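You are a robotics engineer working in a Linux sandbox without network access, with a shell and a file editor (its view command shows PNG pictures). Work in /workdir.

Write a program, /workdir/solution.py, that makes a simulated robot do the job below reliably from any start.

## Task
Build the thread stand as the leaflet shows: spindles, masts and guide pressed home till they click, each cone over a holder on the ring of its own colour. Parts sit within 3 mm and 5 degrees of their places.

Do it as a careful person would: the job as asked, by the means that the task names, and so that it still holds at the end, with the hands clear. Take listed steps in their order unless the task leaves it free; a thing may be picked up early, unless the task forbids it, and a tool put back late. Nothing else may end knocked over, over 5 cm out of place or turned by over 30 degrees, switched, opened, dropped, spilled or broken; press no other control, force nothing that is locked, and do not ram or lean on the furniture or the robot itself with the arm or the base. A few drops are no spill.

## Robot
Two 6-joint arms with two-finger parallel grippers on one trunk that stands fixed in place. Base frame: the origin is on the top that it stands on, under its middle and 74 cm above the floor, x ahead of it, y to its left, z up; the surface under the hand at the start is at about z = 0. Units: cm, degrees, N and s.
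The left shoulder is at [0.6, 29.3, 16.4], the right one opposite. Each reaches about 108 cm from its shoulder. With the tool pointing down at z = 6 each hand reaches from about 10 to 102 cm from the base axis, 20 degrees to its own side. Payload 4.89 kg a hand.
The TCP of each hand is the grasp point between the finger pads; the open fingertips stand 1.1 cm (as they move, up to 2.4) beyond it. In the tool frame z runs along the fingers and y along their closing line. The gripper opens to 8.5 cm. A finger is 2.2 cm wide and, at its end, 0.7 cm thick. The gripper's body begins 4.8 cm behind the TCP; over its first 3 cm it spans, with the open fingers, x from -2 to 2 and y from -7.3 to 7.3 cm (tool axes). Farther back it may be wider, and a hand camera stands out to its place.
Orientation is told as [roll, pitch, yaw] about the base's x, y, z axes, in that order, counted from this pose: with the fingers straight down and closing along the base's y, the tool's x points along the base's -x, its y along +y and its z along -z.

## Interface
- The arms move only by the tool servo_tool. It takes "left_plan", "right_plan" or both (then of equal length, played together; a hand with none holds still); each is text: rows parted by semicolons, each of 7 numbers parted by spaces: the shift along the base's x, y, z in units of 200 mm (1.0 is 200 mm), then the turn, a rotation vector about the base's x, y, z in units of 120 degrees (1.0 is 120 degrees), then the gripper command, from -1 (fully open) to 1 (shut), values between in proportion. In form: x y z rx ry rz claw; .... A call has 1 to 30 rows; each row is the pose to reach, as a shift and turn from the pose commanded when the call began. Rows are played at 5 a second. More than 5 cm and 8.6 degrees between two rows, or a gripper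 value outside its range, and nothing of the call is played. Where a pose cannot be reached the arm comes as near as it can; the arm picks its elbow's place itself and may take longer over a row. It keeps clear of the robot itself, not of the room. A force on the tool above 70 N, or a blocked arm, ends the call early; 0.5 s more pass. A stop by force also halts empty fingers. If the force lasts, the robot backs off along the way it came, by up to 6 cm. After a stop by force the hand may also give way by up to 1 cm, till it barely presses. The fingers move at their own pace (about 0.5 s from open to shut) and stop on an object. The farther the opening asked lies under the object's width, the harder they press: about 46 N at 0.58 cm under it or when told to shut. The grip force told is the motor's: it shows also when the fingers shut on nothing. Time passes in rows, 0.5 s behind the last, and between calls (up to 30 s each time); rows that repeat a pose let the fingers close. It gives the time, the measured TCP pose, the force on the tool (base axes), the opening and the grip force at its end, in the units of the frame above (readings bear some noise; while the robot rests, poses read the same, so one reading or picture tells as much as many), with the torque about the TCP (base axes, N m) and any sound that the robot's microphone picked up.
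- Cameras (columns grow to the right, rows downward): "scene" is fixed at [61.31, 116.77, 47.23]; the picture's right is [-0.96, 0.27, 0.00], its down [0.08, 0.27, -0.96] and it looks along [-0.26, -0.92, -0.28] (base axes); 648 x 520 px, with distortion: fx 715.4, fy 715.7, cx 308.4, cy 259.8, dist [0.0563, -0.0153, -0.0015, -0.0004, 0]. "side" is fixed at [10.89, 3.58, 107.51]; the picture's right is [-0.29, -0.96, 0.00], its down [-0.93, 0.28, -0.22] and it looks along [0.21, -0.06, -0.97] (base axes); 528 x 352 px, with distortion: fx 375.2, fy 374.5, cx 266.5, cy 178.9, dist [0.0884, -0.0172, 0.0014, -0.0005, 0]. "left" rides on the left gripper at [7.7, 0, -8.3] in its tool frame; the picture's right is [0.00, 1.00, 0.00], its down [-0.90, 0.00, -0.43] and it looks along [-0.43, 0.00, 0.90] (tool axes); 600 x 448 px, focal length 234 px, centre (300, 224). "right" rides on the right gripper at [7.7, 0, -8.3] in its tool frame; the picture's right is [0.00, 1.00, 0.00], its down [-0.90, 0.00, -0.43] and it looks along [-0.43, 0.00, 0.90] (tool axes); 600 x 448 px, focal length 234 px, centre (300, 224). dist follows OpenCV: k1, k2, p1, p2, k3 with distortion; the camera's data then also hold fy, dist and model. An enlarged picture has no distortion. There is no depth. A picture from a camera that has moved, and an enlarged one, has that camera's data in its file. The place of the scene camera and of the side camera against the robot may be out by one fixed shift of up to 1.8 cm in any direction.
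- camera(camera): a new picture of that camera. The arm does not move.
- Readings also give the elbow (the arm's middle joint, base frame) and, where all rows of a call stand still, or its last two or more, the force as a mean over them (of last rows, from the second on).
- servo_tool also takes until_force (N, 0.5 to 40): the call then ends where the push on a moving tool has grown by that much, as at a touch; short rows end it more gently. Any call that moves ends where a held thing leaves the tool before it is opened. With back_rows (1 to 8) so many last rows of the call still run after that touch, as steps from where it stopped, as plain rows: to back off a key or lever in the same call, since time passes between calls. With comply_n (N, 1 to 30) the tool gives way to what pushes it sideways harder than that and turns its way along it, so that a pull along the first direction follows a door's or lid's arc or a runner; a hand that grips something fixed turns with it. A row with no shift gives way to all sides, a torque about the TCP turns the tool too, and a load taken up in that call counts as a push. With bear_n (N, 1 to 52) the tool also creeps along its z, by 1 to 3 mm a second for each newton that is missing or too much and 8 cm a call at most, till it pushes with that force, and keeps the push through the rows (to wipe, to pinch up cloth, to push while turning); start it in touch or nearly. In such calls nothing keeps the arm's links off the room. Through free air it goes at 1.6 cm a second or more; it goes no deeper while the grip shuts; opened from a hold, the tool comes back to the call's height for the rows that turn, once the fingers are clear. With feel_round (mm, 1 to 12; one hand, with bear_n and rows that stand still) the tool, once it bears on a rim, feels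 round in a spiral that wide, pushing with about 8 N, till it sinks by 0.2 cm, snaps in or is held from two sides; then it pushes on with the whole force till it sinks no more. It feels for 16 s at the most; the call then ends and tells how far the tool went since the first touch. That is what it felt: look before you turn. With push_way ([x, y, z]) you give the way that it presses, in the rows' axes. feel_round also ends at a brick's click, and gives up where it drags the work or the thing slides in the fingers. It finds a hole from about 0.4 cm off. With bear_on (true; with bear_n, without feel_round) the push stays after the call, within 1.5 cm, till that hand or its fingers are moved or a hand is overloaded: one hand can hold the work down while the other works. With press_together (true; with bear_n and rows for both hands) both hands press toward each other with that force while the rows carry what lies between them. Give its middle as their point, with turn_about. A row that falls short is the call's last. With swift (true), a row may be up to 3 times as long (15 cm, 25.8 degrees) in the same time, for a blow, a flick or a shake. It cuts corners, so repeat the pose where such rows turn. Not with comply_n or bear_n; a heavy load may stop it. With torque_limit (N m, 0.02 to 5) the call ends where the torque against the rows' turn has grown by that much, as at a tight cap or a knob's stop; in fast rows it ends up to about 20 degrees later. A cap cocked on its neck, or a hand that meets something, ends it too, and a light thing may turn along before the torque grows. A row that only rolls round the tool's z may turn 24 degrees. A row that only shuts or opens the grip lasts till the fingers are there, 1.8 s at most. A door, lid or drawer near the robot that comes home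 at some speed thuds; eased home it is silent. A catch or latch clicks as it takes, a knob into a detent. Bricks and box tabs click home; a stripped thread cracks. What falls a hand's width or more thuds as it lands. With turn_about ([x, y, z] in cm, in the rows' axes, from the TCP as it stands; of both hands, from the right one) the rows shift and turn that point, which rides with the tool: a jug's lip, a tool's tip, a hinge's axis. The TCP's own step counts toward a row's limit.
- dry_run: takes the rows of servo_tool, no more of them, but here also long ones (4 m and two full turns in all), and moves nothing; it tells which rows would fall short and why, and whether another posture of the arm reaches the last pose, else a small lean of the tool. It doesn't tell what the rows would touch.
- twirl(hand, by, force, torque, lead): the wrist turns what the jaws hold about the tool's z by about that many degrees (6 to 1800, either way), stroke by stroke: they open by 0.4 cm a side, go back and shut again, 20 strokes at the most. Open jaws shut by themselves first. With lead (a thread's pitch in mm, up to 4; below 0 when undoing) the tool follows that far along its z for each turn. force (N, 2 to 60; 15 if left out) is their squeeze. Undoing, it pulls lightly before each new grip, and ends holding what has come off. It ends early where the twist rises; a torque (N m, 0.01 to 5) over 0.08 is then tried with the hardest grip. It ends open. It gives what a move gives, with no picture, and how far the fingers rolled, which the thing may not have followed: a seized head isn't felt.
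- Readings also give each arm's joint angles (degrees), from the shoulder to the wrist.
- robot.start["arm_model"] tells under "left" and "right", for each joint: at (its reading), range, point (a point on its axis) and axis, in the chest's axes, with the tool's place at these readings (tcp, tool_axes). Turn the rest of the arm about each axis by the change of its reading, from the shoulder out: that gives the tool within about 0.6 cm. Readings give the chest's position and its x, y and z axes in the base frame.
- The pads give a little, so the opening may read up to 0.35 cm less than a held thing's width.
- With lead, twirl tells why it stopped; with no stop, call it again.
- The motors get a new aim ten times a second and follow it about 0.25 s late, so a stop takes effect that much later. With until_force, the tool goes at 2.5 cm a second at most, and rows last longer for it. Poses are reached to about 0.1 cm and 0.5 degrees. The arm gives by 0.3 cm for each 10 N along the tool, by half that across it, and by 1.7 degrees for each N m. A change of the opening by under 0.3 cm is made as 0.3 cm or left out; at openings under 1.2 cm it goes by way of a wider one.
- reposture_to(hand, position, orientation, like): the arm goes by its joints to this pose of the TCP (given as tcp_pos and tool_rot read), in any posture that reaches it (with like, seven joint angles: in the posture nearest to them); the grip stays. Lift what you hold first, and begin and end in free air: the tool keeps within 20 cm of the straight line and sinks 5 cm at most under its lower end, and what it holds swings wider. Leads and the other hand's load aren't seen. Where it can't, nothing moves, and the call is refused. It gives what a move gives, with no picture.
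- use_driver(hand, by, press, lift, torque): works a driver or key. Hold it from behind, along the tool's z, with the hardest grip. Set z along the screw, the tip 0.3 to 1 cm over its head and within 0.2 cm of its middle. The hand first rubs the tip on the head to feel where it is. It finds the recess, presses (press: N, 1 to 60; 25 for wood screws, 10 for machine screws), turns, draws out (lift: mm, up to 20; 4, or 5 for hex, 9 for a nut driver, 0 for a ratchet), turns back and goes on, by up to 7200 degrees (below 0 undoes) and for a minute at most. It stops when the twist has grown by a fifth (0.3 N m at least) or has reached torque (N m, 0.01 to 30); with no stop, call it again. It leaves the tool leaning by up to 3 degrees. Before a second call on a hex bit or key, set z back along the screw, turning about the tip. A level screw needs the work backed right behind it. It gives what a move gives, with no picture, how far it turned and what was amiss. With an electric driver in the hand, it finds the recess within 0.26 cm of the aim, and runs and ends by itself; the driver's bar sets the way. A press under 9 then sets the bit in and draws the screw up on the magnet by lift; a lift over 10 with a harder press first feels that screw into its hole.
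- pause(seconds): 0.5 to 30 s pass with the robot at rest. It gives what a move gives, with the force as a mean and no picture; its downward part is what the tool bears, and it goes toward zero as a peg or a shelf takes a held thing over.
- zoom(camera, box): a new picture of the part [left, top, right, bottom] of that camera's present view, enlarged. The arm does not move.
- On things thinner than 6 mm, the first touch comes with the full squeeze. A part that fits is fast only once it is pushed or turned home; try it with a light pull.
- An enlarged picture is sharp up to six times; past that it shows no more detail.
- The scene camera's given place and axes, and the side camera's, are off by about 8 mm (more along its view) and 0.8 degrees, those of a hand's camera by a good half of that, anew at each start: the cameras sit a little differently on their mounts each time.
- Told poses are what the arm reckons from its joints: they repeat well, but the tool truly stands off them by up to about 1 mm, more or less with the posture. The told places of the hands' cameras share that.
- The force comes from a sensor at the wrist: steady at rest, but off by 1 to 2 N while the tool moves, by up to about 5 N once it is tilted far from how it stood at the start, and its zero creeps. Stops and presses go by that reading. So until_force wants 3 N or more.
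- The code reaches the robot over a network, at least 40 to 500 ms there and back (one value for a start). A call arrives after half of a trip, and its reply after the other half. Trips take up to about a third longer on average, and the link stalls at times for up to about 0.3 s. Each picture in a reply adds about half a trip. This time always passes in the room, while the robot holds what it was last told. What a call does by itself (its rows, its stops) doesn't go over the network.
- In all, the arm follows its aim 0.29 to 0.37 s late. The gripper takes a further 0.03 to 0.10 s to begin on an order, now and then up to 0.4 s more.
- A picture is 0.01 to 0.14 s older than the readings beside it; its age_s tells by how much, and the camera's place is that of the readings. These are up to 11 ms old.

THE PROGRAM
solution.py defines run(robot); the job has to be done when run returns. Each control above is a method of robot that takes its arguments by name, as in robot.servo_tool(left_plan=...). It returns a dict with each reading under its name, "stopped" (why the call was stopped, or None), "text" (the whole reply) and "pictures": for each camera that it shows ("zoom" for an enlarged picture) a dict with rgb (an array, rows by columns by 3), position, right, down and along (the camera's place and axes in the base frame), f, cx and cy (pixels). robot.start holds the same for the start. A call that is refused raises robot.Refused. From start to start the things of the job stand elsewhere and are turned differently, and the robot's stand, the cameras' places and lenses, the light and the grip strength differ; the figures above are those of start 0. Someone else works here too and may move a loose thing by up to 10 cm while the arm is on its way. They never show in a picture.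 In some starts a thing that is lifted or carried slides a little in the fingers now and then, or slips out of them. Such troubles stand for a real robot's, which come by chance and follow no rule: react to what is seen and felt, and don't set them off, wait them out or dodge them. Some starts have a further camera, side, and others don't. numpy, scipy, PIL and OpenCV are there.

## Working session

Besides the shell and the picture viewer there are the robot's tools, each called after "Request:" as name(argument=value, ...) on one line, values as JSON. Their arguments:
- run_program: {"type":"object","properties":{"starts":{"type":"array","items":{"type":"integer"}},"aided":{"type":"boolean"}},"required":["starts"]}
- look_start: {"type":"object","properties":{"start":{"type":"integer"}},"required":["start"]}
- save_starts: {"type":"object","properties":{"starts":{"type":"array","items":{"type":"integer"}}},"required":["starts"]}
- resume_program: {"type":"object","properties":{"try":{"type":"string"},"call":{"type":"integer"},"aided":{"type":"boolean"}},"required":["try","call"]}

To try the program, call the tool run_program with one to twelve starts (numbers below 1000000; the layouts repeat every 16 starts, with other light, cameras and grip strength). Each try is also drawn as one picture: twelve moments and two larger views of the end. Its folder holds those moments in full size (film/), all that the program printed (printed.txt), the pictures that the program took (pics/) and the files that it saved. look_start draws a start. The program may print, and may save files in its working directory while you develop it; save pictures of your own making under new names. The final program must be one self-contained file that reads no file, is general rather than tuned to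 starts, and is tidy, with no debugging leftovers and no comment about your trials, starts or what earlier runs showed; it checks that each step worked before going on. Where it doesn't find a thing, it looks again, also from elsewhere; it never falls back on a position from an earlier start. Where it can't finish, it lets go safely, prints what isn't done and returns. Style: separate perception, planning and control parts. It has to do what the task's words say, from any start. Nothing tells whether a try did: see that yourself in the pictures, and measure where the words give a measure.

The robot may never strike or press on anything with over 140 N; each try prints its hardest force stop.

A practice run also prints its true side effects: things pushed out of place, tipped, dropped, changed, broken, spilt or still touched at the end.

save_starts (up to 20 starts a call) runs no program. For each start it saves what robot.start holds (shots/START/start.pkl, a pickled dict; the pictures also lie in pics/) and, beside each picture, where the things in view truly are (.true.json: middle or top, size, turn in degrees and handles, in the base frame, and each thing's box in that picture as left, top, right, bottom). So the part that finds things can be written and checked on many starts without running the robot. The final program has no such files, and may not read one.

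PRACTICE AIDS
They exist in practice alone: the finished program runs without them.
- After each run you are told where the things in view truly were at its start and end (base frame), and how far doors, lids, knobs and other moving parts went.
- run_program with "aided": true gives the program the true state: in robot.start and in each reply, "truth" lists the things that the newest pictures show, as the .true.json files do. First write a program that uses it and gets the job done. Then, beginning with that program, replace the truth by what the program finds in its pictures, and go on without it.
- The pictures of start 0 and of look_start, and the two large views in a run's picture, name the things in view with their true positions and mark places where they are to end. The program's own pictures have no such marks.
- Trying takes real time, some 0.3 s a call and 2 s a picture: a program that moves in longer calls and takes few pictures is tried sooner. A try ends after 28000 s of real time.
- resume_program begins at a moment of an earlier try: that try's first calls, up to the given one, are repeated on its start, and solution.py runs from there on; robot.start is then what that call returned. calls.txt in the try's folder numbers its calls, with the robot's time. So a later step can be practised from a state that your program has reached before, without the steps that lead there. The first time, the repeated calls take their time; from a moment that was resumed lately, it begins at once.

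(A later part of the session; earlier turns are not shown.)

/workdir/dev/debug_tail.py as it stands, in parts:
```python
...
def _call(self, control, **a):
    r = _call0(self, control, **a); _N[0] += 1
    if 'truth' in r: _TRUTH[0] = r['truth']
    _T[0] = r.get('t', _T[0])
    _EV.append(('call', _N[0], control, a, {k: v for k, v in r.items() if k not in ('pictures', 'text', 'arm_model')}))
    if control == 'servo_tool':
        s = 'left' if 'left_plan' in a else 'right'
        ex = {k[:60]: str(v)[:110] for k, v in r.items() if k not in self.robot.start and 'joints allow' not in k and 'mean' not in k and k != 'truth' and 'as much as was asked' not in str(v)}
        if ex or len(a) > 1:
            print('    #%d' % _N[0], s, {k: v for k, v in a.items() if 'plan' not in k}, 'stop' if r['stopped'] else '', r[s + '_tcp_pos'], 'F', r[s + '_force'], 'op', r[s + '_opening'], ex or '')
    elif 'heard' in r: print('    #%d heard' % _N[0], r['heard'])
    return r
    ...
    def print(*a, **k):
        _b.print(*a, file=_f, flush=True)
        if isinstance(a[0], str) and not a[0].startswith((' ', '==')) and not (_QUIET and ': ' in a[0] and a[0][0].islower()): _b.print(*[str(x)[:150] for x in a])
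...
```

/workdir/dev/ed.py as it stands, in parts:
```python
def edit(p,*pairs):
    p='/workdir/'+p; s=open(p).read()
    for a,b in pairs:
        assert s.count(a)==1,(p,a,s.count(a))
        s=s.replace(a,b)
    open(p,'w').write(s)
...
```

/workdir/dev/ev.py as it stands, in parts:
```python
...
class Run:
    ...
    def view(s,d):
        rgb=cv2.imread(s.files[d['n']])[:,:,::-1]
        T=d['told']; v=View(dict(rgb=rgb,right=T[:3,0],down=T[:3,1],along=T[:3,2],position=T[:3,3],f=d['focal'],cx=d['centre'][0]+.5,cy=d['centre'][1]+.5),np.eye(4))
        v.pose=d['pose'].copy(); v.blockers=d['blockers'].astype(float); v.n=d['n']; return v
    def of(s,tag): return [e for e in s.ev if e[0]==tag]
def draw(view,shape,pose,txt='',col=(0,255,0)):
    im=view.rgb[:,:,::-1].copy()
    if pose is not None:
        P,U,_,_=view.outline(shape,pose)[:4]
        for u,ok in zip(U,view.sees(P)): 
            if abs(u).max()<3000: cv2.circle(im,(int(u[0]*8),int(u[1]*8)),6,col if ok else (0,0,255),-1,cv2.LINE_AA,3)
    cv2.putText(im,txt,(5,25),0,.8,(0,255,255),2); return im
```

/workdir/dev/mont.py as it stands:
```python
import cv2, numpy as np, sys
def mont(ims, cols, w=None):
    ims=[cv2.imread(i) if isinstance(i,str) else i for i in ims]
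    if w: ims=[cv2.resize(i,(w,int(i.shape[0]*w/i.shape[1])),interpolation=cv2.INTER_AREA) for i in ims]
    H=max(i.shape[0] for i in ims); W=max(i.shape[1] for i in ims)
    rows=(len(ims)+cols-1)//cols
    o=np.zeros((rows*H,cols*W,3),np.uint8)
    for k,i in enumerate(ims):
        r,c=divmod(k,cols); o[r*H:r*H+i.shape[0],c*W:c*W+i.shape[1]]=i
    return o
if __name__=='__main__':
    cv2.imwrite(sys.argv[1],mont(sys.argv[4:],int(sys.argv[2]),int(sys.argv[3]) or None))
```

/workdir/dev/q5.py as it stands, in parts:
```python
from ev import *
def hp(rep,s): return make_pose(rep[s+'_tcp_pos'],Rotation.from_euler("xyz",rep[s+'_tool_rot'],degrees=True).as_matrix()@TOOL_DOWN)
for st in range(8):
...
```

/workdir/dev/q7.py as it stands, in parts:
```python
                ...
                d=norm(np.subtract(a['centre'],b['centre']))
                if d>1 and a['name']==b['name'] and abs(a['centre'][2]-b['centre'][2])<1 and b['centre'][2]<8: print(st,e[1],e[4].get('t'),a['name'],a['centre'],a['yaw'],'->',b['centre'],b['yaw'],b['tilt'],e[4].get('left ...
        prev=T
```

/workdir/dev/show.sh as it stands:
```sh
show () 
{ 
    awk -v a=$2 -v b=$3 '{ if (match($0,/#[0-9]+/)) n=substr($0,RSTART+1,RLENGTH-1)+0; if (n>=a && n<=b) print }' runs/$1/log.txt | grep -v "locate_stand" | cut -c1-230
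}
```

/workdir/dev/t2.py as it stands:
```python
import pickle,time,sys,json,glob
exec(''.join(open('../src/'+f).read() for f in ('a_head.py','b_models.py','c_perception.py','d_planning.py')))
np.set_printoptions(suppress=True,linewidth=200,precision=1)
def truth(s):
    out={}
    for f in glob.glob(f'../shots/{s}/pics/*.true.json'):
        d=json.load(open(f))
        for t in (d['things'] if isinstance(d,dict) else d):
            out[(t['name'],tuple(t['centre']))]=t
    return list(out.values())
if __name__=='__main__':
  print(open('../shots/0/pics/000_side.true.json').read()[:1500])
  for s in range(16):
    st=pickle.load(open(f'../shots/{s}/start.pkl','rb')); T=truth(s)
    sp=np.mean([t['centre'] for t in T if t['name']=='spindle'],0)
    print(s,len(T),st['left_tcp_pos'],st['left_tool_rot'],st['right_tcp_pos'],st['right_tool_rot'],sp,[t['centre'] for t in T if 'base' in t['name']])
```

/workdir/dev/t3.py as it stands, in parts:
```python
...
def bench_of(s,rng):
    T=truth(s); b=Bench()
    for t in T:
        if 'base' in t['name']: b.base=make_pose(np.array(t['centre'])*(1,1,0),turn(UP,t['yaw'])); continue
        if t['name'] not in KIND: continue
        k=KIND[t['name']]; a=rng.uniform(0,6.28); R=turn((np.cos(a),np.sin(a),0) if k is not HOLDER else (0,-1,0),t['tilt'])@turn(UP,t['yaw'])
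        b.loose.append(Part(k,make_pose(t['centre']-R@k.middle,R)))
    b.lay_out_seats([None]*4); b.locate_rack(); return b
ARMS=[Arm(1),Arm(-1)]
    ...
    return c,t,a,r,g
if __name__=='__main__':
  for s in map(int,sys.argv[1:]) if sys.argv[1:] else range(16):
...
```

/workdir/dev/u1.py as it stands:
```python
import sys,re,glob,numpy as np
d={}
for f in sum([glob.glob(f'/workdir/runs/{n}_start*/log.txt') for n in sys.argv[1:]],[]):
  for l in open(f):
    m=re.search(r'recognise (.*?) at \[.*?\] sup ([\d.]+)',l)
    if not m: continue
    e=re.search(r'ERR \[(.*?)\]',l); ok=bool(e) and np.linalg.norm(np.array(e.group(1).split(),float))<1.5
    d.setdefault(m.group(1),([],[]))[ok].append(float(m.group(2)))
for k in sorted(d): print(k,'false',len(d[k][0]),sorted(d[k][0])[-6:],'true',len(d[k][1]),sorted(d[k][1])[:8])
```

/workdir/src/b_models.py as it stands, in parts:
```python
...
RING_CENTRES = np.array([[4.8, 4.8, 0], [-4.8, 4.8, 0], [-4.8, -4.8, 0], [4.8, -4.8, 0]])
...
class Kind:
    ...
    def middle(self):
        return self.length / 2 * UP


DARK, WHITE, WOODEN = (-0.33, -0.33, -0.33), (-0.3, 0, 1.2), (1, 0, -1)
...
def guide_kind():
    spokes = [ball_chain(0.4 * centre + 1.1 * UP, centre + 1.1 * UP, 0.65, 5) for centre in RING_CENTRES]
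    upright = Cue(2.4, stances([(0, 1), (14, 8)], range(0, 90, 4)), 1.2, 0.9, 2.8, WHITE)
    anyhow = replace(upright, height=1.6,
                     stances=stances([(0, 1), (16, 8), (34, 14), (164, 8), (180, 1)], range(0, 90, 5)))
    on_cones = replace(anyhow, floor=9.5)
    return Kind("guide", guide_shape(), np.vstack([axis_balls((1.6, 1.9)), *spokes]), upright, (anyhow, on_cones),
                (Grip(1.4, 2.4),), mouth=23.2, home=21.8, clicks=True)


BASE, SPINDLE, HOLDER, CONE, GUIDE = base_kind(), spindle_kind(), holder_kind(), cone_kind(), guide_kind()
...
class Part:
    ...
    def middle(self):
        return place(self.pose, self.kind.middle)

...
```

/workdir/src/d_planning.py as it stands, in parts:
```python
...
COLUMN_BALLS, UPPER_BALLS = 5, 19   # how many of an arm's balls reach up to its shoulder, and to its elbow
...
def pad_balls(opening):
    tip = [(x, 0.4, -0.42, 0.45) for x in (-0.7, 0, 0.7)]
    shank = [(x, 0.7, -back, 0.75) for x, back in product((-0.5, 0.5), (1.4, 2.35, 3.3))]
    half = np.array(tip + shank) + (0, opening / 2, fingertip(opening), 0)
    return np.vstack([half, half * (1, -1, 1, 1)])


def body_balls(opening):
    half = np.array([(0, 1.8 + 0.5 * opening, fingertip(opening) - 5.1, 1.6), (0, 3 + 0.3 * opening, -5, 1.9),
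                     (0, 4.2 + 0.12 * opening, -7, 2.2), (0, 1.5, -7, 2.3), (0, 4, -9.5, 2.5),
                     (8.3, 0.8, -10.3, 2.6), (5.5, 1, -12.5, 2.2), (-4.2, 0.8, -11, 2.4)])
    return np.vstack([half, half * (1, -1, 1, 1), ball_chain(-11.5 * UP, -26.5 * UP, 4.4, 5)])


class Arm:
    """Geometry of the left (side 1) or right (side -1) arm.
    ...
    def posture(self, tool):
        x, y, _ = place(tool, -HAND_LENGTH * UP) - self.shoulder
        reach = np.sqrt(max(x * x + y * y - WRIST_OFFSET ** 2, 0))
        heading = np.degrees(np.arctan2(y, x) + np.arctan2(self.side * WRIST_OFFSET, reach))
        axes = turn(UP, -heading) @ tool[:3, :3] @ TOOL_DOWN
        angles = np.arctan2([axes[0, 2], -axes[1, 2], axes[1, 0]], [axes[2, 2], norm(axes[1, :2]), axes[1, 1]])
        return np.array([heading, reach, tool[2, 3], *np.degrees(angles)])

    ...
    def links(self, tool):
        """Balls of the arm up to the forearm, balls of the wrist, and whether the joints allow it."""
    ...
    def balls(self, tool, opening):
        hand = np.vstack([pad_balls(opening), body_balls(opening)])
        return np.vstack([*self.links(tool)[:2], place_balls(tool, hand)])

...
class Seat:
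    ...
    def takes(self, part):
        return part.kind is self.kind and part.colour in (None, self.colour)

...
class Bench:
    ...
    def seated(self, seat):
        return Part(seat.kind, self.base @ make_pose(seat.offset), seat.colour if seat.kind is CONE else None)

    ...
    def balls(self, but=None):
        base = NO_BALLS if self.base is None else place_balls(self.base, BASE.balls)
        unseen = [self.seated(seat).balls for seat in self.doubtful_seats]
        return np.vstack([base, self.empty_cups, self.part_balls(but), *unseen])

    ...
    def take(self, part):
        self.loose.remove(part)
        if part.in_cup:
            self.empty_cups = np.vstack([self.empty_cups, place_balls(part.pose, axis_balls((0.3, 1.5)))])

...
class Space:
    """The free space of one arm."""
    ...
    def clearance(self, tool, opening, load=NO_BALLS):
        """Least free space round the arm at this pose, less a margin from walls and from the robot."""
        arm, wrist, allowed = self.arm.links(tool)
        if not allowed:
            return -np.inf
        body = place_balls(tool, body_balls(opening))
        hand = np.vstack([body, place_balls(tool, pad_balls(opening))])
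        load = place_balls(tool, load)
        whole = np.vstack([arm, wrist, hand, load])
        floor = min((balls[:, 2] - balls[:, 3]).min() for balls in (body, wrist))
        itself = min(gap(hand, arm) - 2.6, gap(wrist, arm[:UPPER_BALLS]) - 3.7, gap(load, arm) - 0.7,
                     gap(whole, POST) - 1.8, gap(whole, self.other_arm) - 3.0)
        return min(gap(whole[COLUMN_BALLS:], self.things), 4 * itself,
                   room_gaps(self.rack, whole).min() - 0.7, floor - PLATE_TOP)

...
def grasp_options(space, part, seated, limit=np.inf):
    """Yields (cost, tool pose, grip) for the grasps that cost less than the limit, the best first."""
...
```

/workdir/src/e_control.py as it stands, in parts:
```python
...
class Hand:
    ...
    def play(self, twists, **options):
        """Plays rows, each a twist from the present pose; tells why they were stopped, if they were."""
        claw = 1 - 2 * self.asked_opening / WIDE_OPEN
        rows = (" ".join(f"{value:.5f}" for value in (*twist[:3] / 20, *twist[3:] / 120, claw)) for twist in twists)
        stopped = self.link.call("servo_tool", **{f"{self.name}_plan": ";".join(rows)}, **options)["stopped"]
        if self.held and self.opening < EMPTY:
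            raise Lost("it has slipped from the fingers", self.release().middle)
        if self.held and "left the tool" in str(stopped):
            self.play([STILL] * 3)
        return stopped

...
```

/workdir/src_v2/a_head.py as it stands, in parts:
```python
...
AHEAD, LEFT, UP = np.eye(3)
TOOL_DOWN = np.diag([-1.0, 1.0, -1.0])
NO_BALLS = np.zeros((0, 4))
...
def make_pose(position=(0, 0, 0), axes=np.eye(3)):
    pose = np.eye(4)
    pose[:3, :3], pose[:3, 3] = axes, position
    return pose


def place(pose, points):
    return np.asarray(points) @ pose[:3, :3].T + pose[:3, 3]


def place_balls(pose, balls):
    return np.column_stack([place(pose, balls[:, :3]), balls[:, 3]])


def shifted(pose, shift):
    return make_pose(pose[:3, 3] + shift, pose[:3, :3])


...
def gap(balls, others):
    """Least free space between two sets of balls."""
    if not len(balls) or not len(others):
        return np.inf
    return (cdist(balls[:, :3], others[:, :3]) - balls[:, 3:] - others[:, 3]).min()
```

```bash
cd /workdir && sed -i 's/\[ok\]/[int(ok)]/' dev/u1.py && python3 dev/u1.py 012; cd dev; cat > u2.py <<'E'
from ev import *
ims=[]
for st in (16,18):
    R=Run(12,st)
    for e in R.of('rec'):
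        if e[1]=='guide' and e[5][1]>.4:
            v=R.view(e[3]); ims.append(draw(v,GUIDE.shape,e[5][0],'%d #%d %.2f'%(st,v.n,e[5][1])))
print(len(ims)); cv2.imwrite('a.png',np.hstack(ims[:3]))
E
python3 u2.py; grep -n "guide" ../runs/012_start18/log.txt | grep ERR | cut -c1-160;  sed -n '244,$p' ../runs/012_start16/log.txt | cut -c1-170
```

```text
base/0 false 12 [0.21, 0.23, 0.24, 0.24, 0.49, 0.52] true 10 [0.95, 0.95, 0.95, 0.95, 0.95, 0.96, 0.96, 0.96]
cone holder/0 false 54 [0.39, 0.4, 0.4, 0.41, 0.41, 0.68] true 41 [0.47, 0.71, 0.78, 0.79, 0.79, 0.79, 0.8, 0.8]
cone/0 false 7 [0.11, 0.15, 0.17, 0.23, 0.26, 0.29] true 48 [0.45, 0.45, 0.46, 0.47, 0.47, 0.54, 0.56, 0.58]
cone/1 false 0 [] true 4 [0.89, 0.93, 0.93, 0.94]
guide/0 false 88 [0.27, 0.27, 0.29, 0.29, 0.29, 0.3] true 11 [0.53, 0.57, 0.72, 0.75, 0.78, 0.78, 0.79, 0.79]
guide/1 false 12 [0.25, 0.26, 0.26, 0.26, 0.28, 0.32] true 1 [0.78]
guide/9 false 1 [0.18] true 0 []
spindle/0 false 12 [0.31, 0.32, 0.34, 0.36, 0.37, 0.38] true 40 [0.67, 0.67, 0.8, 0.81, 0.81, 0.82, 0.83, 0.83]
spindle/1 false 0 [] true 1 [0.75]
thick mast/0 false 6 [0.24, 0.31, 0.32, 0.32, 0.38, 0.4] true 10 [0.78, 0.82, 0.84, 0.85, 0.85, 0.85, 0.86, 0.86]
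thin mast/0 false 1 [0.2] true 10 [0.75, 0.77, 0.79, 0.79, 0.8, 0.81, 0.81, 0.82]
4
31:  #68 recognise guide/0 at [ 8.71 23.22  3.35] sup 0.53 [ 8.26 24.15  1.62] tilt 0.6 ERR [-0.04 -0.15  0.02] true tilt 0 dyaw 0.1
56:  #117 recognise guide/0 at [ 8.57 23.6   3.35] sup 0.81 [ 8.29 24.17  1.62] tilt 0.1 ERR [-0.01 -0.13  0.02] true tilt 0 dyaw 0.2
231:  #479 confirm guide sup [0.82] moved [ 0.02  0.09 -0.1  -0.11 -0.21  0.12] [ 8.31 24.27  1.52] tilt 0.2 ERR [ 0.01 -0.03 -0.08] true tilt 0 dyaw 0.4 cpu 0.
233:  #482 confirm guide sup [0.81 0.8 ] moved [-0.    0.01 -0.01 -0.08  0.    0.  ] [ 8.31 24.27  1.51] tilt 0.2 ERR [ 0.01 -0.03 -0.09] true tilt 0 dyaw 0.4 c
238:  #490 measure_held guide sup [0.57 0.78] moved [-0.8  -0.1   0.06 -3.04 23.26 -0.96] [26.55 -0.42 27.73] tilt 23.2 ERR [ 0.05 -0.02  0.03] true tilt 23 dya
240:  #495 measure_held guide sup [0.58 0.68] moved [-0.01 -0.    0.06  0.12 -0.06  0.08] [26.7  -0.39 27.79] tilt 0.3 ERR [-0.    0.01 -0.01] true tilt 0 dyaw 
== guide  (#510 t=770 real=1047)
  #515 recognise guide/9 at [26.39 -4.4  21.78] sup 0.18 
  #517 recognise guide/1 at [21.14 -0.8   3.45] sup 0.17 
  #518 recognise guide/1 at [23.26 -4.46  3.45] sup 0.23 
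  #519 recognise guide/1 at [28.46  0.74  3.45] sup 0.18 
  #520 recognise guide/1 at [53.94  0.91  2.55] sup 0.26 
  #521 recognise guide/1 at [53.54  5.64  2.55] sup 0.32 
  #522 recognise guide/1 at [ 53.54 -11.71   2.55] sup 0.25 
  #523 recognise guide/1 at [ 24.17 -10.84  11.55] sup 0.26 
  #524 recognise guide/1 at [ 25.84 -13.72  11.55] sup 0.26 
  #525 recognise guide/1 at [29.93 -9.63 11.55] sup 0.28 
  #526 recognise guide/1 at [ 33.72 -16.75  11.55] sup 0.24 
  #527 recognise guide/1 at [ 49.62 -10.38  11.55] sup 0.23 
  #528 recognise guide/1 at [ 27.05 -20.08  11.55] sup 0.21 
  #530 recognise guide/1 at [ 7.79 23.98  2.55] sup 0.78 [ 8.33 22.7   1.85] tilt 0.1 ERR [ 0.23 -0.3   0.25] true tilt 0 dyaw -0.5
  #534 confirm guide sup [0.74] moved [-0.24  0.35 -0.3  -0.18 -0.07  0.17] [ 8.08 23.06  1.55] tilt 0.3 ERR [-0.02  0.06 -0.05] true tilt 0 dyaw -0.4 cpu 0.1
    #536 left {'until_force': 6}  [8.09, 22.95, 3.87] F [0.3, 0.9, 1.0] op 4.45 
  #537 confirm guide sup [0.74 0.77] moved [ 0.01  0.01 -0.02  0.19  0.05 -0.06] [ 8.09 23.06  1.53] tilt 0.1 ERR [-0.01  0.06 -0.07] true tilt 0 dyaw -0.4 cpu 0.1
  #537 grip left (1.4, 2.0) posture [-53.52  21.42   3.87  11.73   8.92 -36.76] in hand [-0.53  0.    2.45] [ 0.25 -0.   -0.97]
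    #539 left {'until_force': 25}  [8.07, 22.95, 6.34] F [0.3, 0.6, 0.0] op 2.4 
  #544 locate_stand base sup [0.81 0.78] moved [ 0.02  0.03  0.03  0.02 -0.03 -0.05] [26.44 -4.37  1.83] tilt 0.0 ERR [0.04 0.03 0.03] true tilt 0 dyaw -0.6 cpu 0.8
  #545 measure_held guide sup [0.56 0.74] moved [ 0.01  0.02 -0.01 -0.15 -0.15  0.13] [26.41 -4.34 27.77] tilt 0.3 ERR [ 0.01  0.06 -0.03] true tilt 0 dyaw -0.5 cpu 0.8
    #548 left {'until_force': 5} stop [26.48, -4.51, 25.84] F [0.0, 0.1, 1.1] op 2.4 
    #549 left {'until_force': 12} stop [26.49, -4.52, 25.84] F [0.2, 0.8, 1.6] op 2.4 
    #550 left {'until_force': 22} stop [26.49, -4.54, 25.71] F [0.3, 1.2, -0.9] op 2.4 {'heard': 'snap'}
The thread stand is built.
VERDICT filled 15/15 worst 0.13 bad []
END calls 555 t 840.3 real 1165
```

View /workdir/dev/a.png

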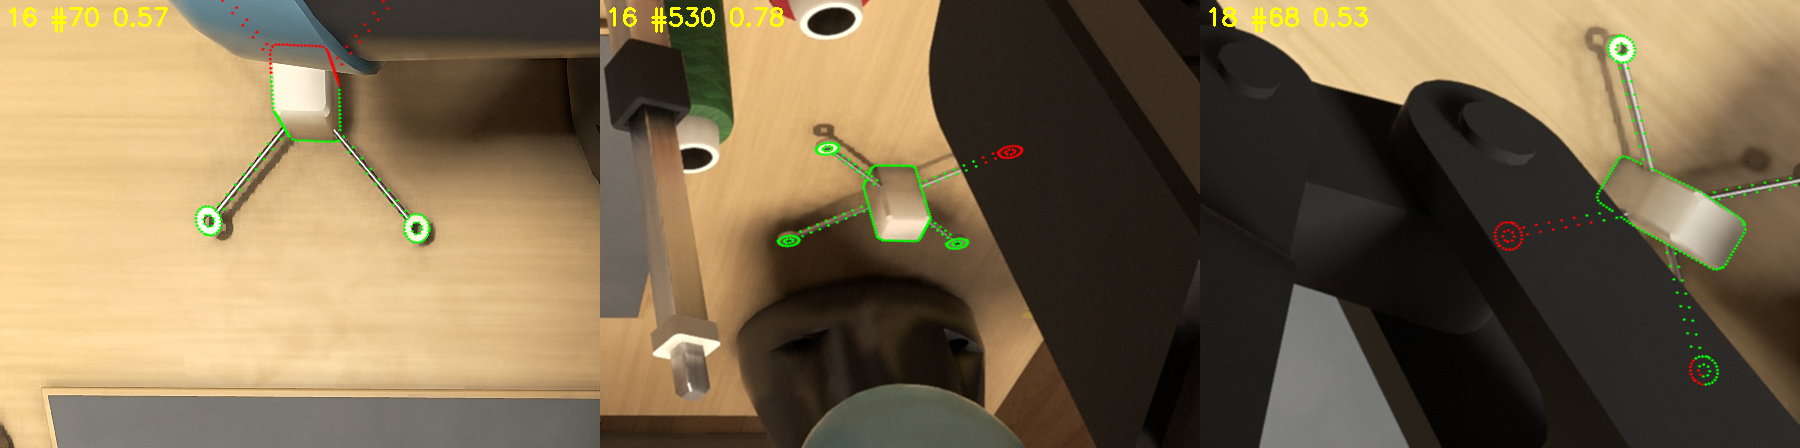

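```bash
cd /workdir && grep "holder/0.*sup 0.68" runs/012_start*/log.txt | cut -c1-220; grep -h "cpu [0-9.]*$" runs/012_start*/log.txt | awk '{print $NF}' | sort -n | tail -3; grep -h "{'" runs/012_start*/log.txt | grep -v "until_force': [0-9]*} [a-z ]*\[[-0-9., ]*\] F \[[-0-9., ]*\] op [0-9.]* *\({'heard': 'snap'}\)\?$" | cut -c1-260 | head -30
```

```text
runs/012_start20/log.txt:  #93 recognise cone holder/0 at [ 18.92 -32.17   2.95] sup 0.68 [ 18.4  -31.75   3.48] tilt 8.2 ERR [ 0.8  -0.45  1.68] true tilt 0
3.6
3.8
4.0
    #169 right {} stop [31.66, -20.54, 19.85] F [-0.3, -0.5, 0.4] op 0.0 {'heard': 'thud', 'stopped in row 4 (right hand)': 'the held thing left the tool; the commanded pose is now the measured one'}
    #362 left {} stop [38.9, 29.1, 21.53] F [-1.0, -0.2, -1.2] op 0.0 {'stopped in row 4 (left hand)': 'the held thing left the tool; the commanded pose is now the measured one'}
    #485 left {}  [8.39, 24.21, 20.71] F [3.1, -2.7, -3.6] op 2.44 {'the left upper arm leant on something, up to 8 N': ''}
    #509 left {'bear_n': 25}  [26.66, -0.42, 27.37] F [-0.6, 0.5, 24.3] op 0.0 
    #510 left {'bear_n': 38}  [26.65, -0.45, 27.27] F [-3.2, 4.0, 36.3] op 0.0 {'heard': 'snap'}
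    #372 left {} stop [45.51, 24.85, 21.84] F [0.1, -0.3, -0.6] op 0.72 {'heard': 'thud', 'stopped in row 4 (left hand)': 'the held thing left the tool; the commanded pose is now the measured one'}
    #253 right {'until_force': 25}  [18.67, -41.94, 3.7] F [0.1, 0.9, 0.0] op 3.19 {'right hand out of reach, approached as far as the arm can': "row 2 (row 2: the arm would meet the robot's body; short by 0.6 cm and 0.0 degrees)"}
```

```bash
cd /workdir && source dev/show.sh; show 012_start18 471 520; show 012_start20 85 100; grep "confirm cone holder" runs/012_start20/log.txt | cut -c1-200; show 012_start24 245 262; show 012_start19 366 390
```

```text
== guide  (#471 t=709 real=1016)
  #479 confirm guide sup [0.82] moved [ 0.02  0.09 -0.1  -0.11 -0.21  0.12] [ 8.31 24.27  1.52] tilt 0.2 ERR [ 0.01 -0.03 -0.08] true tilt 0 dyaw 0.4 cpu 0.1
    #481 left {'until_force': 6}  [8.31, 24.14, 3.8] F [-0.4, 0.5, 0.2] op 4.35 
  #482 confirm guide sup [0.81 0.8 ] moved [-0.    0.01 -0.01 -0.08  0.    0.  ] [ 8.31 24.27  1.51] tilt 0.2 ERR [ 0.01 -0.03 -0.09] true tilt 0 dyaw 0.4 cpu 0.1
  #482 grip left (1.4, 2.0) posture [-48.2   20.23   3.8   12.95   7.64 149.58] in hand [ 0.51 -0.03  2.41] [-0.26  0.   -0.96]
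    #484 left {'until_force': 25}  [8.32, 24.17, 6.27] F [-0.4, -0.5, 0.3] op 2.39 
    #485 left {}  [8.39, 24.21, 20.71] F [3.1, -2.7, -3.6] op 2.44 {'the left upper arm leant on something, up to 8 N': ''}
  #490 measure_held guide sup [0.57 0.78] moved [-0.8  -0.1   0.06 -3.04 23.26 -0.96] [26.55 -0.42 27.73] tilt 23.2 ERR [ 0.05 -0.02  0.03] true tilt 23 dyaw 0.2 cpu 0.6
  #495 measure_held guide sup [0.58 0.68] moved [-0.01 -0.    0.06  0.12 -0.06  0.08] [26.7  -0.39 27.79] tilt 0.3 ERR [-0.    0.01 -0.01] true tilt 0 dyaw 0.3 cpu 0.5
    #498 left {'until_force': 5} stop [25.76, -0.59, 25.66] F [0.2, 0.0, 0.5] op 2.44 
    #499 left {'until_force': 12} stop [25.74, -0.6, 25.66] F [0.6, 0.2, 0.9] op 2.44 
    #500 left {'until_force': 22} stop [25.74, -0.59, 25.64] F [-0.4, 0.5, 0.9] op 2.44 
    #501 left {'until_force': 32} stop [25.75, -0.6, 25.65] F [0.3, 1.3, 1.1] op 2.44 
    #508 left {'until_force': 5} stop [26.62, -0.42, 27.4] F [0.1, -0.4, 1.4] op 0.0 
    #509 left {'bear_n': 25}  [26.66, -0.42, 27.37] F [-0.6, 0.5, 24.3] op 0.0 
    #510 left {'bear_n': 38}  [26.65, -0.45, 27.27] F [-3.2, 4.0, 36.3] op 0.0 {'heard': 'snap'}
The thread stand is built.
VERDICT filled 15/15 worst 0.15 bad []
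END calls 515 t 783.9 real 1161
  #87 recognise cone holder/0 at [ 30.6  -30.9    2.95] sup 0.28 
  #88 recognise cone holder/0 at [55.38  9.68  2.95] sup 0.40 [55.39 10.38  2.83] tilt 20.5 ERR [34.99 23.18  0.63] true tilt 13
  #89 recognise cone holder/0 at [ 45.43 -23.68   2.95] sup 0.25 
  #93 recognise cone holder/0 at [ 18.92 -32.17   2.95] sup 0.68 [ 18.4  -31.75   3.48] tilt 8.2 ERR [ 0.8  -0.45  1.68] true tilt 0
  #94 recognise cone holder/0 at [  9.97 -28.66   2.95] sup 0.89 [  8.02 -27.17   2.04] tilt 0.7 ERR [ 0.12 -0.07  0.24] true tilt 0
== spindle on the blue ring  (#94 t=94 real=134)
  #100 confirm spindle sup [0.9] moved [ 0.03  0.02 -0.02  0.02 -0.07  0.13] [ 34.5  -19.57   4.85] tilt 0.2 ERR [ 0.    0.03 -0.05] true tilt 0 cpu 0.1
  #184 confirm cone holder sup [0.85] moved [ 0.1  -0.03 -0.28  0.07  0.24 -0.6 ] [ 29.6  -32.68   2.57] tilt 0.1 ERR [-0.    0.02 -0.03] true tilt 0 cpu 0.1
  #187 confirm cone holder sup [0.85 0.69] moved [-0.01 -0.01  0.   -0.06 -0.    1.8 ] [ 29.59 -32.68   2.57] tilt 0.1 ERR [-0.01  0.02 -0.03] true tilt 0 cpu 0.1
  #211 confirm cone holder sup [0.82] moved [-0.01  0.04 -0.14 -0.21  0.77  3.01] [ 20.32 -12.81   2.18] tilt 12.8 ERR [-0.08 -0.01 -0.02] true tilt 13 cpu 0.0
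  #214 confirm cone holder sup [0.81 0.77] moved [ 0.   -0.01 -0.01 -0.07  0.06  0.23] [ 20.33 -12.81   2.16] tilt 12.9 ERR [-0.07 -0.01 -0.04] true tilt 13 cpu 0.1
  #236 confirm cone holder sup [0.84] moved [ 0.04 -0.04 -0.21  0.43 -0.32  0.22] [ 17.57 -31.29   1.83] tilt 0.2 ERR [-0.03  0.01  0.03] true tilt 0 cpu 0.1
  #239 confirm cone holder sup [0.74 0.78] moved [-0.02 -0.01  0.    0.02  0.07  2.  ] [ 17.56 -31.29   1.83] tilt 0.3 ERR [-0.04  0.01  0.03] true tilt 0 cpu 0.1
  #261 confirm cone holder sup [0.77] moved [-0.15  0.   -0.2  -1.35 -0.51  1.37] [  7.86 -27.12   1.85] tilt 1.1 ERR [-0.04 -0.02  0.05] true tilt 0 cpu 0.1
  #264 confirm cone holder sup [0.71 0.79] moved [ 0.02  0.08 -0.04  1.37 -0.09 -3.33] [  7.87 -27.08   1.8 ] tilt 0.3 ERR [-0.03  0.02  0.  ] true tilt 0 cpu 0.1
  #248 confirm cone holder sup [0.76] moved [-0.04 -0.04 -0.17  0.93 -0.21 -0.89] [ 18.6  -41.92   2.16] tilt 14.3 ERR [ 0.   -0.02 -0.04] true tilt 14 cpu 0.1
    #250 right {'until_force': 6}  [18.63, -41.96, 3.48] F [-0.2, 0.8, 0.7] op 5.25 
  #251 confirm cone holder sup [0.64 0.63] moved [-0.01 -0.04  0.02  0.05  0.07 -2.77] [ 18.6  -41.94   2.18] tilt 14.2 ERR [-0.   -0.04 -0.02] true tilt 14 cpu 0.4
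  #251 grip right (1.3, 2.0) posture [-26.61  28.32   3.48  47.98 -18.57  17.08] in hand [-1.44 -0.    1.06] [ 0.91  0.01 -0.43]
    #253 right {'until_force': 25}  [18.67, -41.94, 3.7] F [0.1, 0.9, 0.0] op 3.19 {'right hand out of reach, approached as far as the arm can': "row 2 (row 2: the arm would meet the robot's body; short by 0.6 cm and 0.0 degrees)"
  #259 measure_held cone holder sup [0.77 0.67] moved [-0.02 -0.02 -0.01  0.42 -0.29  0.88] [35.8  -4.56 14.44] tilt 0.4 ERR [-0.    0.04 -0.06] true tilt 0 cpu 0.1
    #262 right {'until_force': 5}  [36.22, -4.8, 9.34] F [0.7, -0.7, -1.2] op 3.19 
    #367 left {'until_force': 6}  [45.6, 24.79, 9.1] F [-0.5, -0.5, 0.0] op 6.64 
    #368 left {'until_force': 6}  [45.52, 24.84, 8.43] F [-0.8, -0.2, 1.1] op 6.64 
  #369 confirm cone sup [0.7  0.73] moved [ 0.02 -0.01 -0.08 -0.02  0.1   0.61] [45.59 24.82  5.92] tilt 0.4 ERR [-0.01  0.02  0.02] true tilt 0 cpu 0.1
  #369 grip left (5.3, 2.2) posture [-5.36 40.91  8.43 -0.1   0.01  4.96] in hand [-0.06 -0.02  2.31] [ 0.01  0.   -1.  ]
    #371 left {'until_force': 25}  [45.52, 24.84, 10.93] F [-0.5, 0.2, -0.7] op 4.44 
    #372 left {} stop [45.51, 24.85, 21.84] F [0.1, -0.3, -0.6] op 0.72 {'heard': 'thud', 'stopped in row 4 (left hand)': 'the held thing left the tool; the commanded pose is now the measured one'}
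cone on the red ring: it has slipped from the fingers
  #378 recognise cone/1 at [41.32 28.98  4.9 ] sup 0.93 [40.77 29.52  3.  ] tilt 96.3 ERR [-0.13  0.12 -0.1 ] true tilt 96
  #382 confirm cone sup [0.85] moved [ 0.06 -0.02 -0.06  0.54  1.   -0.04] [40.82 29.5   3.04] tilt 95.2 ERR [-0.08  0.1  -0.06] true tilt 96 cpu 0.0
    #384 left {'until_force': 6}  [39.61, 30.68, 4.15] F [0.3, 0.5, 0.7] op 6.64 
    #385 left {'until_force': 6} stop [39.58, 30.71, 2.79] F [-0.2, -0.1, 2.6] op 6.64 
  #387 confirm cone sup [0.86 0.77] moved [-0.02  0.01  0.03  1.21 -1.06  0.14] [40.81 29.51  3.07] tilt 95.1 ERR [-0.09  0.11 -0.03] true tilt 96 cpu 0.1
  #387 grip left (5.3, 2.2) posture [ 18.39  24.27   3.28 -10.21 -19.03 -60.33] in hand [-1.33 -0.04  0.77] [ 0.96  0.01 -0.28]
    #389 left {'until_force': 25}  [39.63, 30.71, 5.78] F [-0.1, -0.5, -1.1] op 4.44 
```

```bash
cd /workdir/dev && cat > u3.py <<'E'
from ev import *
def pose_of(r,s):
    return make_pose(r[s+'_tcp_pos'],Rotation.from_euler('xyz',r[s+'_tool_rot'],degrees=True).as_matrix()@TOOL_DOWN)
if __name__=='__main__':
  R=Run(12,18); C={e[1]:e for e in R.of('call')}
  tool=pose_of(C[483][4],'left'); g=[e for e in R.of('fit') if e[1]=='confirm' and e[2]=='guide'][-1][8][0]
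  load=place_balls(inv(tool)@g,GUIDE.balls); a=Arm(1)
  print(C[485][3], C[485][4]['left_joint angles'], C[485][4]['left_elbow'],C[484][4]['left_joint angles'], C[484][4]['left_elbow'])
  print('eyelets',place(g,RING_CENTRES))
  for dz in range(0,19,2):
    t=shifted(tool,dz*UP); arm=a.links(t)[0]; L=place_balls(t,load); D=cdist(L[:,:3],arm[:,:3])-L[:,3:]-arm[:,3]; i,j=np.unravel_index(D.argmin(),D.shape)
    print(dz,'%.2f'%D.min(),L[i],j,arm[j])
  for st,n in((24,252),(16,None)):
    R=Run(12,st); C={e[1]:e for e in R.of('call')}; a=Arm(-1)
    if n is None: n=[k for k in C if 'right_tcp_pos' in C[k][4] and norm(np.subtract(C[k][4]['right_tcp_pos'],(18.8,-41.6,3.6)))<1][-1]
    for k in range(n-6,n+4):
      if 'right_tcp_pos' not in C[k][4] or C[k][2]!='servo_tool': continue
      t=pose_of(C[k][4],'right'); arm,w,_=a.links(t); op=C[k][4]['right_opening']; h=place_balls(t,np.vstack([body_balls(op),pad_balls(op)]))
      D=cdist(h[:,:3],arm[:,:3])-h[:,3:]-arm[:,3]; i,j=np.unravel_index(D.argmin(),D.shape)
      print(st,k,a.posture(t),t[:3,3],op,'hand %.2f'%D.min(),i,j,'wrist %.2f'%gap(w,arm[:UPPER_BALLS]))
E
python3 u3.py; ls ../runs/012_start18/film | head -30; cat ../runs/012_start18/printed.txt | tail -5
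```

```text
{'left_plan': '0.00000 -0.00000 0.14400 -0.00000 0.00000 -0.00000 1.00000;0.00000 -0.00000 0.28800 -0.00000 0.00000 -0.00000 1.00000;0.00000 -0.00000 0.43199 -0.00000 0.00000 -0.00000 1.00000;0.00000 -0.00000 0.57599 -0.00000 0.00000 -0.00000 1.00000;0.00000 -0.00000 0.71999 -0.00000 0.00000 -0.00000 1.00000'} [48.2, -43.2, 0.0, 134.8, 79.6, 97.8, 149.6] [-13.9, 63.21, 47.4] [48.2, -33.1, 0.0, 154.0, 108.0, 97.7, 149.6] [-10.01, 58.8, 52.01]
eyelets [[12.17 29.85 -0.07]
 [ 2.73 28.13 -0.08]
 [ 4.46 18.68 -0.05]
 [13.9  20.41 -0.04]]
0 5.38 [12.17 29.86  1.03  0.65] 0 [ 6.  42.   1.4  7.6]
2 5.47 [12.17 29.86  3.03  0.65] 0 [ 6.  42.   1.4  7.6]
4 5.85 [12.17 29.86  5.03  0.65] 0 [ 6.  42.   1.4  7.6]
6 5.48 [ 2.73 28.13  7.02  0.65] 7 [-2.84 34.09 16.4   6.3 ]
8 4.05 [ 2.73 28.13  9.02  0.65] 7 [-2.84 34.09 16.4   6.3 ]
10 2.82 [ 2.73 28.13 11.02  0.65] 7 [-2.84 34.09 16.4   6.3 ]
12 1.88 [ 2.73 28.13 13.02  0.65] 7 [-2.84 34.09 16.4   6.3 ]
14 1.32 [ 2.73 28.13 15.02  0.65] 7 [-2.84 34.09 16.4   6.3 ]
16 1.23 [ 2.73 28.13 17.02  0.65] 7 [-2.84 34.09 16.4   6.3 ]
18 1.61 [ 2.73 28.13 19.02  0.65] 7 [-2.84 34.09 16.4   6.3 ]
24 246 [-23.46  33.13  14.51  49.42 -16.04  13.96] [ 22.86 -42.    14.51] 5.25 hand 6.29 23 6 wrist 19.33
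24 247 [-25.83  28.6    8.37  48.61 -18.6   15.62] [ 18.73 -41.85   8.37] 5.25 hand 4.66 32 1 wrist 13.72
24 249 [-26.59  28.38   7.    48.12 -18.48  17.01] [ 18.66 -41.93   7.  ] 5.25 hand 4.30 32 0 wrist 12.92
24 250 [-26.61  28.32   3.48  47.98 -18.57  17.08] [ 18.63 -41.96   3.48] 5.25 hand 3.30 32 0 wrist 11.45
24 252 [-26.6   28.34   3.5   47.98 -18.56  17.07] [ 18.65 -41.96   3.5 ] 3.19 hand 2.90 32 0 wrist 11.48
24 253 [-26.54  28.36   3.7   47.99 -18.51  17.03] [ 18.67 -41.94   3.7 ] 3.19 hand 2.94 32 0 wrist 11.57
24 254 [-21.09  37.79  16.63  49.09 -14.33  13.26] [ 27.39 -42.31  16.63] 3.19 hand 7.25 19 32 wrist 22.61
24 255 [ 13.36  53.14  16.53  55.98  40.72 -23.21] [36.17 -4.84 16.53] 3.19 hand 6.42 20 32 wrist 28.05
16 326 [-19.62  32.37  14.57  46.71 -16.94  14.3 ] [ 22.75 -41.23  14.57] 5.15 hand 6.33 23 6 wrist 18.92
16 327 [-22.49  28.1    8.54  46.   -19.29  15.95] [ 18.85 -41.47   8.54] 5.15 hand 4.91 23 1 wrist 13.41
16 329 [-23.16  28.15   7.2   46.31 -19.26  17.14] [ 18.82 -41.59   7.2 ] 5.15 hand 4.59 23 0 wrist 12.79
16 330 [-22.7   28.02   3.54  45.85 -19.31  17.19] [ 18.81 -41.51   3.54] 5.15 hand 3.54 23 0 wrist 11.14
16 332 [-22.72  28.     3.56  45.75 -19.3   17.23] [ 18.82 -41.51   3.56] 3.15 hand 3.13 23 0 wrist 11.13
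16 333 [-22.71  28.01   6.06  45.75 -19.29  17.23] [ 18.83 -41.51   6.06] 3.15 hand 3.72 23 0 wrist 12.16
16 334 [-17.75  35.38  16.57  46.83 -15.7   13.63] [ 25.6  -41.08  16.57] 3.15 hand 7.19 18 32 wrist 21.32
16 335 [43.36 69.12 16.62 64.86 -5.86  2.65] [32.91 -1.56 16.62] 3.15 hand 7.41 19 32 wrist 29.00
00_0s.png
01_40s.png
02_68s.png
03_103s.png
04_152s.png
05_210s.png
06_262s.png
07_361s.png
08_495s.png
09_647s.png
10_717s.png
11_784s.png
The thread stand is built.
VERDICT filled 15/15 worst 0.15 bad []
END calls 515 t 783.9 real 1161
```

```bash
cd /workdir && python3 - <<'E'
import sys; sys.path.insert(0,'/workdir/dev')
from ed import *
edit('src/b_models.py',("range(0, 90, 4)), 1.2, 0.9, 2.8, WHITE)","range(0, 90, 4)), 1.2, 0.9, 2.8, WHITE, proof=0.47)"))
edit('src/d_planning.py',("min(gap(hand, arm) - 2.6, gap(wrist, arm[:UPPER_BALLS]) - 3.7, gap(load, arm) - 0.7,","min(gap(hand, arm) - 3.0, gap(wrist, arm[:UPPER_BALLS]) - 3.7, gap(load, arm) - 2.6,"))
E
cd dev; timeout 550 python3 t3.py 0 1 2 3 4 5 6 7 > o1.txt 2>&1 &  timeout 550 python3 t3.py 8 9 10 11 12 13 14 15 > o2.txt 2>&1; wait; cat o1.txt o2.txt | sed 's/Grip(.*)//'
```

```text
0   cone holder [ 18.8 -41.6   2.2] side -1 cost 77 [ -25.7   24.5    3.8   35.2  -18.1 -157.5]
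0 time 5; 1   cone holder [ 18.5 -31.6   2.3] side -1 cost 57 [  10.2   19.2    4.2   13.6  -12.4 -168.4]
1   guide [11.4 26.9  1.6] side 1 cost 38 [-36.5  22.7   4.   22.8  10.5 156.7]
1 time 4; 2 time 4; 3   cone holder [ 18.6 -34.8   2.2] side -1 cost 56 [   7.    19.6    4.1   16.6  -18.3 -155.5]
3   guide [21.1 37.8  2.4] side 1 cost 39 [ 18.   22.3   4.8  22.6  11.1 155.2]
3 time 4; 4   cone holder [  7.9 -27.1   1.8] side -1 cost 45 [ 53.5  25.9   3.7  32.3 -14.3  21.3]
4 time 4; 5 time 3; 6   cone holder [ 17.5 -31.7   2.2] side -1 cost 55 [  10.    20.2    4.1   18.3  -12.1 -167.2]
6   cone holder [ 20.4 -39.9   2.6] side -1 cost 38 [ -19.5   20.9    4.6   19.8  -15.6 -143.2]
6   guide [19.7 28.3  2.2] side 1 cost 50 [-18.8  27.6   4.5  25.8  10.6   2.5]
6 time 4; 7   cone holder [  3.6 -18.6   1.8] side -1 cost 36 [61.9 33.6  3.7 35.  -0.6  0.9]
7   cone holder [  0.1 -28.    1.8] side -1 cost 55 [74.7 28.9  3.6 44.2 -9.4  9.5]
7 time 4; 8   cone holder [ 18.5 -41.9   2.2] side -1 cost 112 [-28.   28.3   3.5  48.6 -17.9  16.4]
8 time 4; 9   cone holder [ 16.8 -32.3   1.8] side -1 cost 35 [  18.6   20.4    3.8   17.5  -18.1 -135.4]
9   guide [19.6 33.7  2.4] side 1 cost 38 [ -1.1  22.7   4.8  21.8  12.5 151.5]
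9 time 3; 10   guide [19.4 25.6  2.2] side 1 cost 37 [ -23.4   20.3    4.5    4.2    7.6 -160.2]
10 time 3; 11   cone holder [ 17.7 -36.    1.8] side -1 cost 46 [  -1.3   23.7    3.7   31.1  -16.8 -154.4]
11 time 5; 12 time 4; 13   cone holder [ 18.8 -32.1   2.2] side -1 cost 53 [   3.1   20.4    4.1   18.    -9.8 -167.3]
13 time 4; 14 time 4; 15 time 4; 
```

```bash
cd /workdir && sed -i 's/gap(hand, arm) - 3.0/gap(hand, arm) - 2.7/' src/d_planning.py && cd dev && cat > u4.py <<'E'
from t3 import *
for s in (8,0):
    b=bench_of(s,np.random.default_rng(s))
    for seat in b.seats[:7]:
        part=min((p for p in b.loose if seat.takes(p)),key=lambda p:norm(p.middle[:2]-(18.5,-42))<2); b.take(part); seat.filled=True
    seat=b.seats[7]; part=next(p for p in b.loose if seat.takes(p)); a=ARMS[1]
    sp=Space(a,b.balls(part),NO_BALLS,b.rack)
    for c,t,g in list(grasp_options(sp,part,b.seated(seat)))[:12]:
        print(s,'%.0f'%c,g.play,a.posture(t),'%.2f %.2f'%(sp.clearance(t,g.gape),sp.clearance(t,g.width)))
E
python3 u4.py
```

```text
8 73 2.0 [-28.   28.3   3.5  48.6 -17.9  16.4] 1.52 0.03
8 79 2.0 [ -30.9   24.9    3.8   38.1  -16.7 -158.4] 1.54 0.15
8 96 2.0 [ -24.8   20.8    4.    25.1  -19.5 -149.6] 0.41 -0.37
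8 112 0.8 [ -30.9   24.9    3.8   38.1  -16.7 -158.4] 0.59 0.15
8 114 0.8 [-28.   28.3   3.5  48.6 -17.9  16.4] 0.51 0.03
8 128 2.0 [-26.   31.    3.2  59.2 -18.8  12. ] 1.07 0.12
8 134 2.0 [-17.4  28.2   3.5  47.2 -23.1  16.6] 0.20 -0.84
8 137 2.0 [ -20.3   24.9    3.8   36.1  -21.7 -157.2] 0.21 -0.71
8 153 0.8 [-26.   31.    3.2  59.2 -18.8  12. ] 0.63 0.12
0 70 2.0 [-22.7  28.    3.5  45.9 -19.5  16.8] 2.49 1.60
0 79 2.0 [ -25.7   24.5    3.8   35.2  -18.1 -157.5] 2.56 1.74
0 86 0.8 [-22.7  28.    3.5  45.9 -19.5  16.8] 2.16 1.60
0 91 0.8 [ -25.7   24.5    3.8   35.2  -18.1 -157.5] 2.26 1.74
0 99 2.0 [-33.6  27.8   3.5  47.8 -14.5  17.1] 0.54 -0.19
0 106 2.0 [ -36.7   24.3    3.8   37.5  -13.3 -158.2] 0.56 -0.05
0 111 2.0 [ -19.8   20.2    4.    22.1  -21.  -148.3] 0.29 0.02
0 139 2.0 [-31.4  30.7   3.2  58.1 -15.3  13.2] 0.72 -0.10
0 175 2.0 [-12.1  27.8   3.5  44.7 -25.   16.7] 0.06 -0.48
0 176 2.0 [-10.2  30.6   3.2  56.1 -26.   10.8] 0.24 -0.39
0 177 2.0 [ -15.    24.3    3.8   33.4  -23.4 -156.5] 0.08 -0.34
0 187 0.8 [ -36.7   24.3    3.8   37.5  -13.3 -158.2] 0.08 -0.05
```

```bash
cd /workdir && for r in 005 006 007 008 009 012; do for d in runs/${r}_start*; do grep -q DROP $d/log.txt 2>/dev/null && continue; awk -v d=$d '/ grip (left|right)/{g=$1} /^== /{p=$2" "$3} /left the tool/{print d, p, "grip",g, substr($0,1,70)}' $d/log.txt 2>/dev/null; done; done
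```

```text
runs/008_start1 cone holder grip #208     #210 right {} stop [21.79, -14.73, 17.26] F [-0.7, -0.1, 0.8] op 0
runs/008_start3 spindle on grip #162     #170 right {} stop [35.31, 4.83, 13.26] F [0.6, -0.5, -0.4] op 0.0
runs/008_start5 cone on grip #296     #299 left {} stop [43.71, 16.98, 21.71] F [-1.1, 1.0, -0.4] op 0.0
runs/008_start6 cone on grip #346     #348 left {} stop [35.92, 18.46, 25.74] F [0.0, 0.1, -0.5] op 0.19
runs/008_start6 cone on grip #369     #371 left {} stop [34.97, 17.94, 25.74] F [-0.1, -0.2, -0.2] op 0.
runs/012_start16 spindle on grip #165     #169 right {} stop [31.66, -20.54, 19.85] F [-0.3, -0.5, 0.4] op 0
runs/012_start17 cone on grip #359     #362 left {} stop [38.9, 29.1, 21.53] F [-1.0, -0.2, -1.2] op 0.0 
runs/012_start19 cone on grip #369     #372 left {} stop [45.51, 24.85, 21.84] F [0.1, -0.3, -0.6] op 0.7
```

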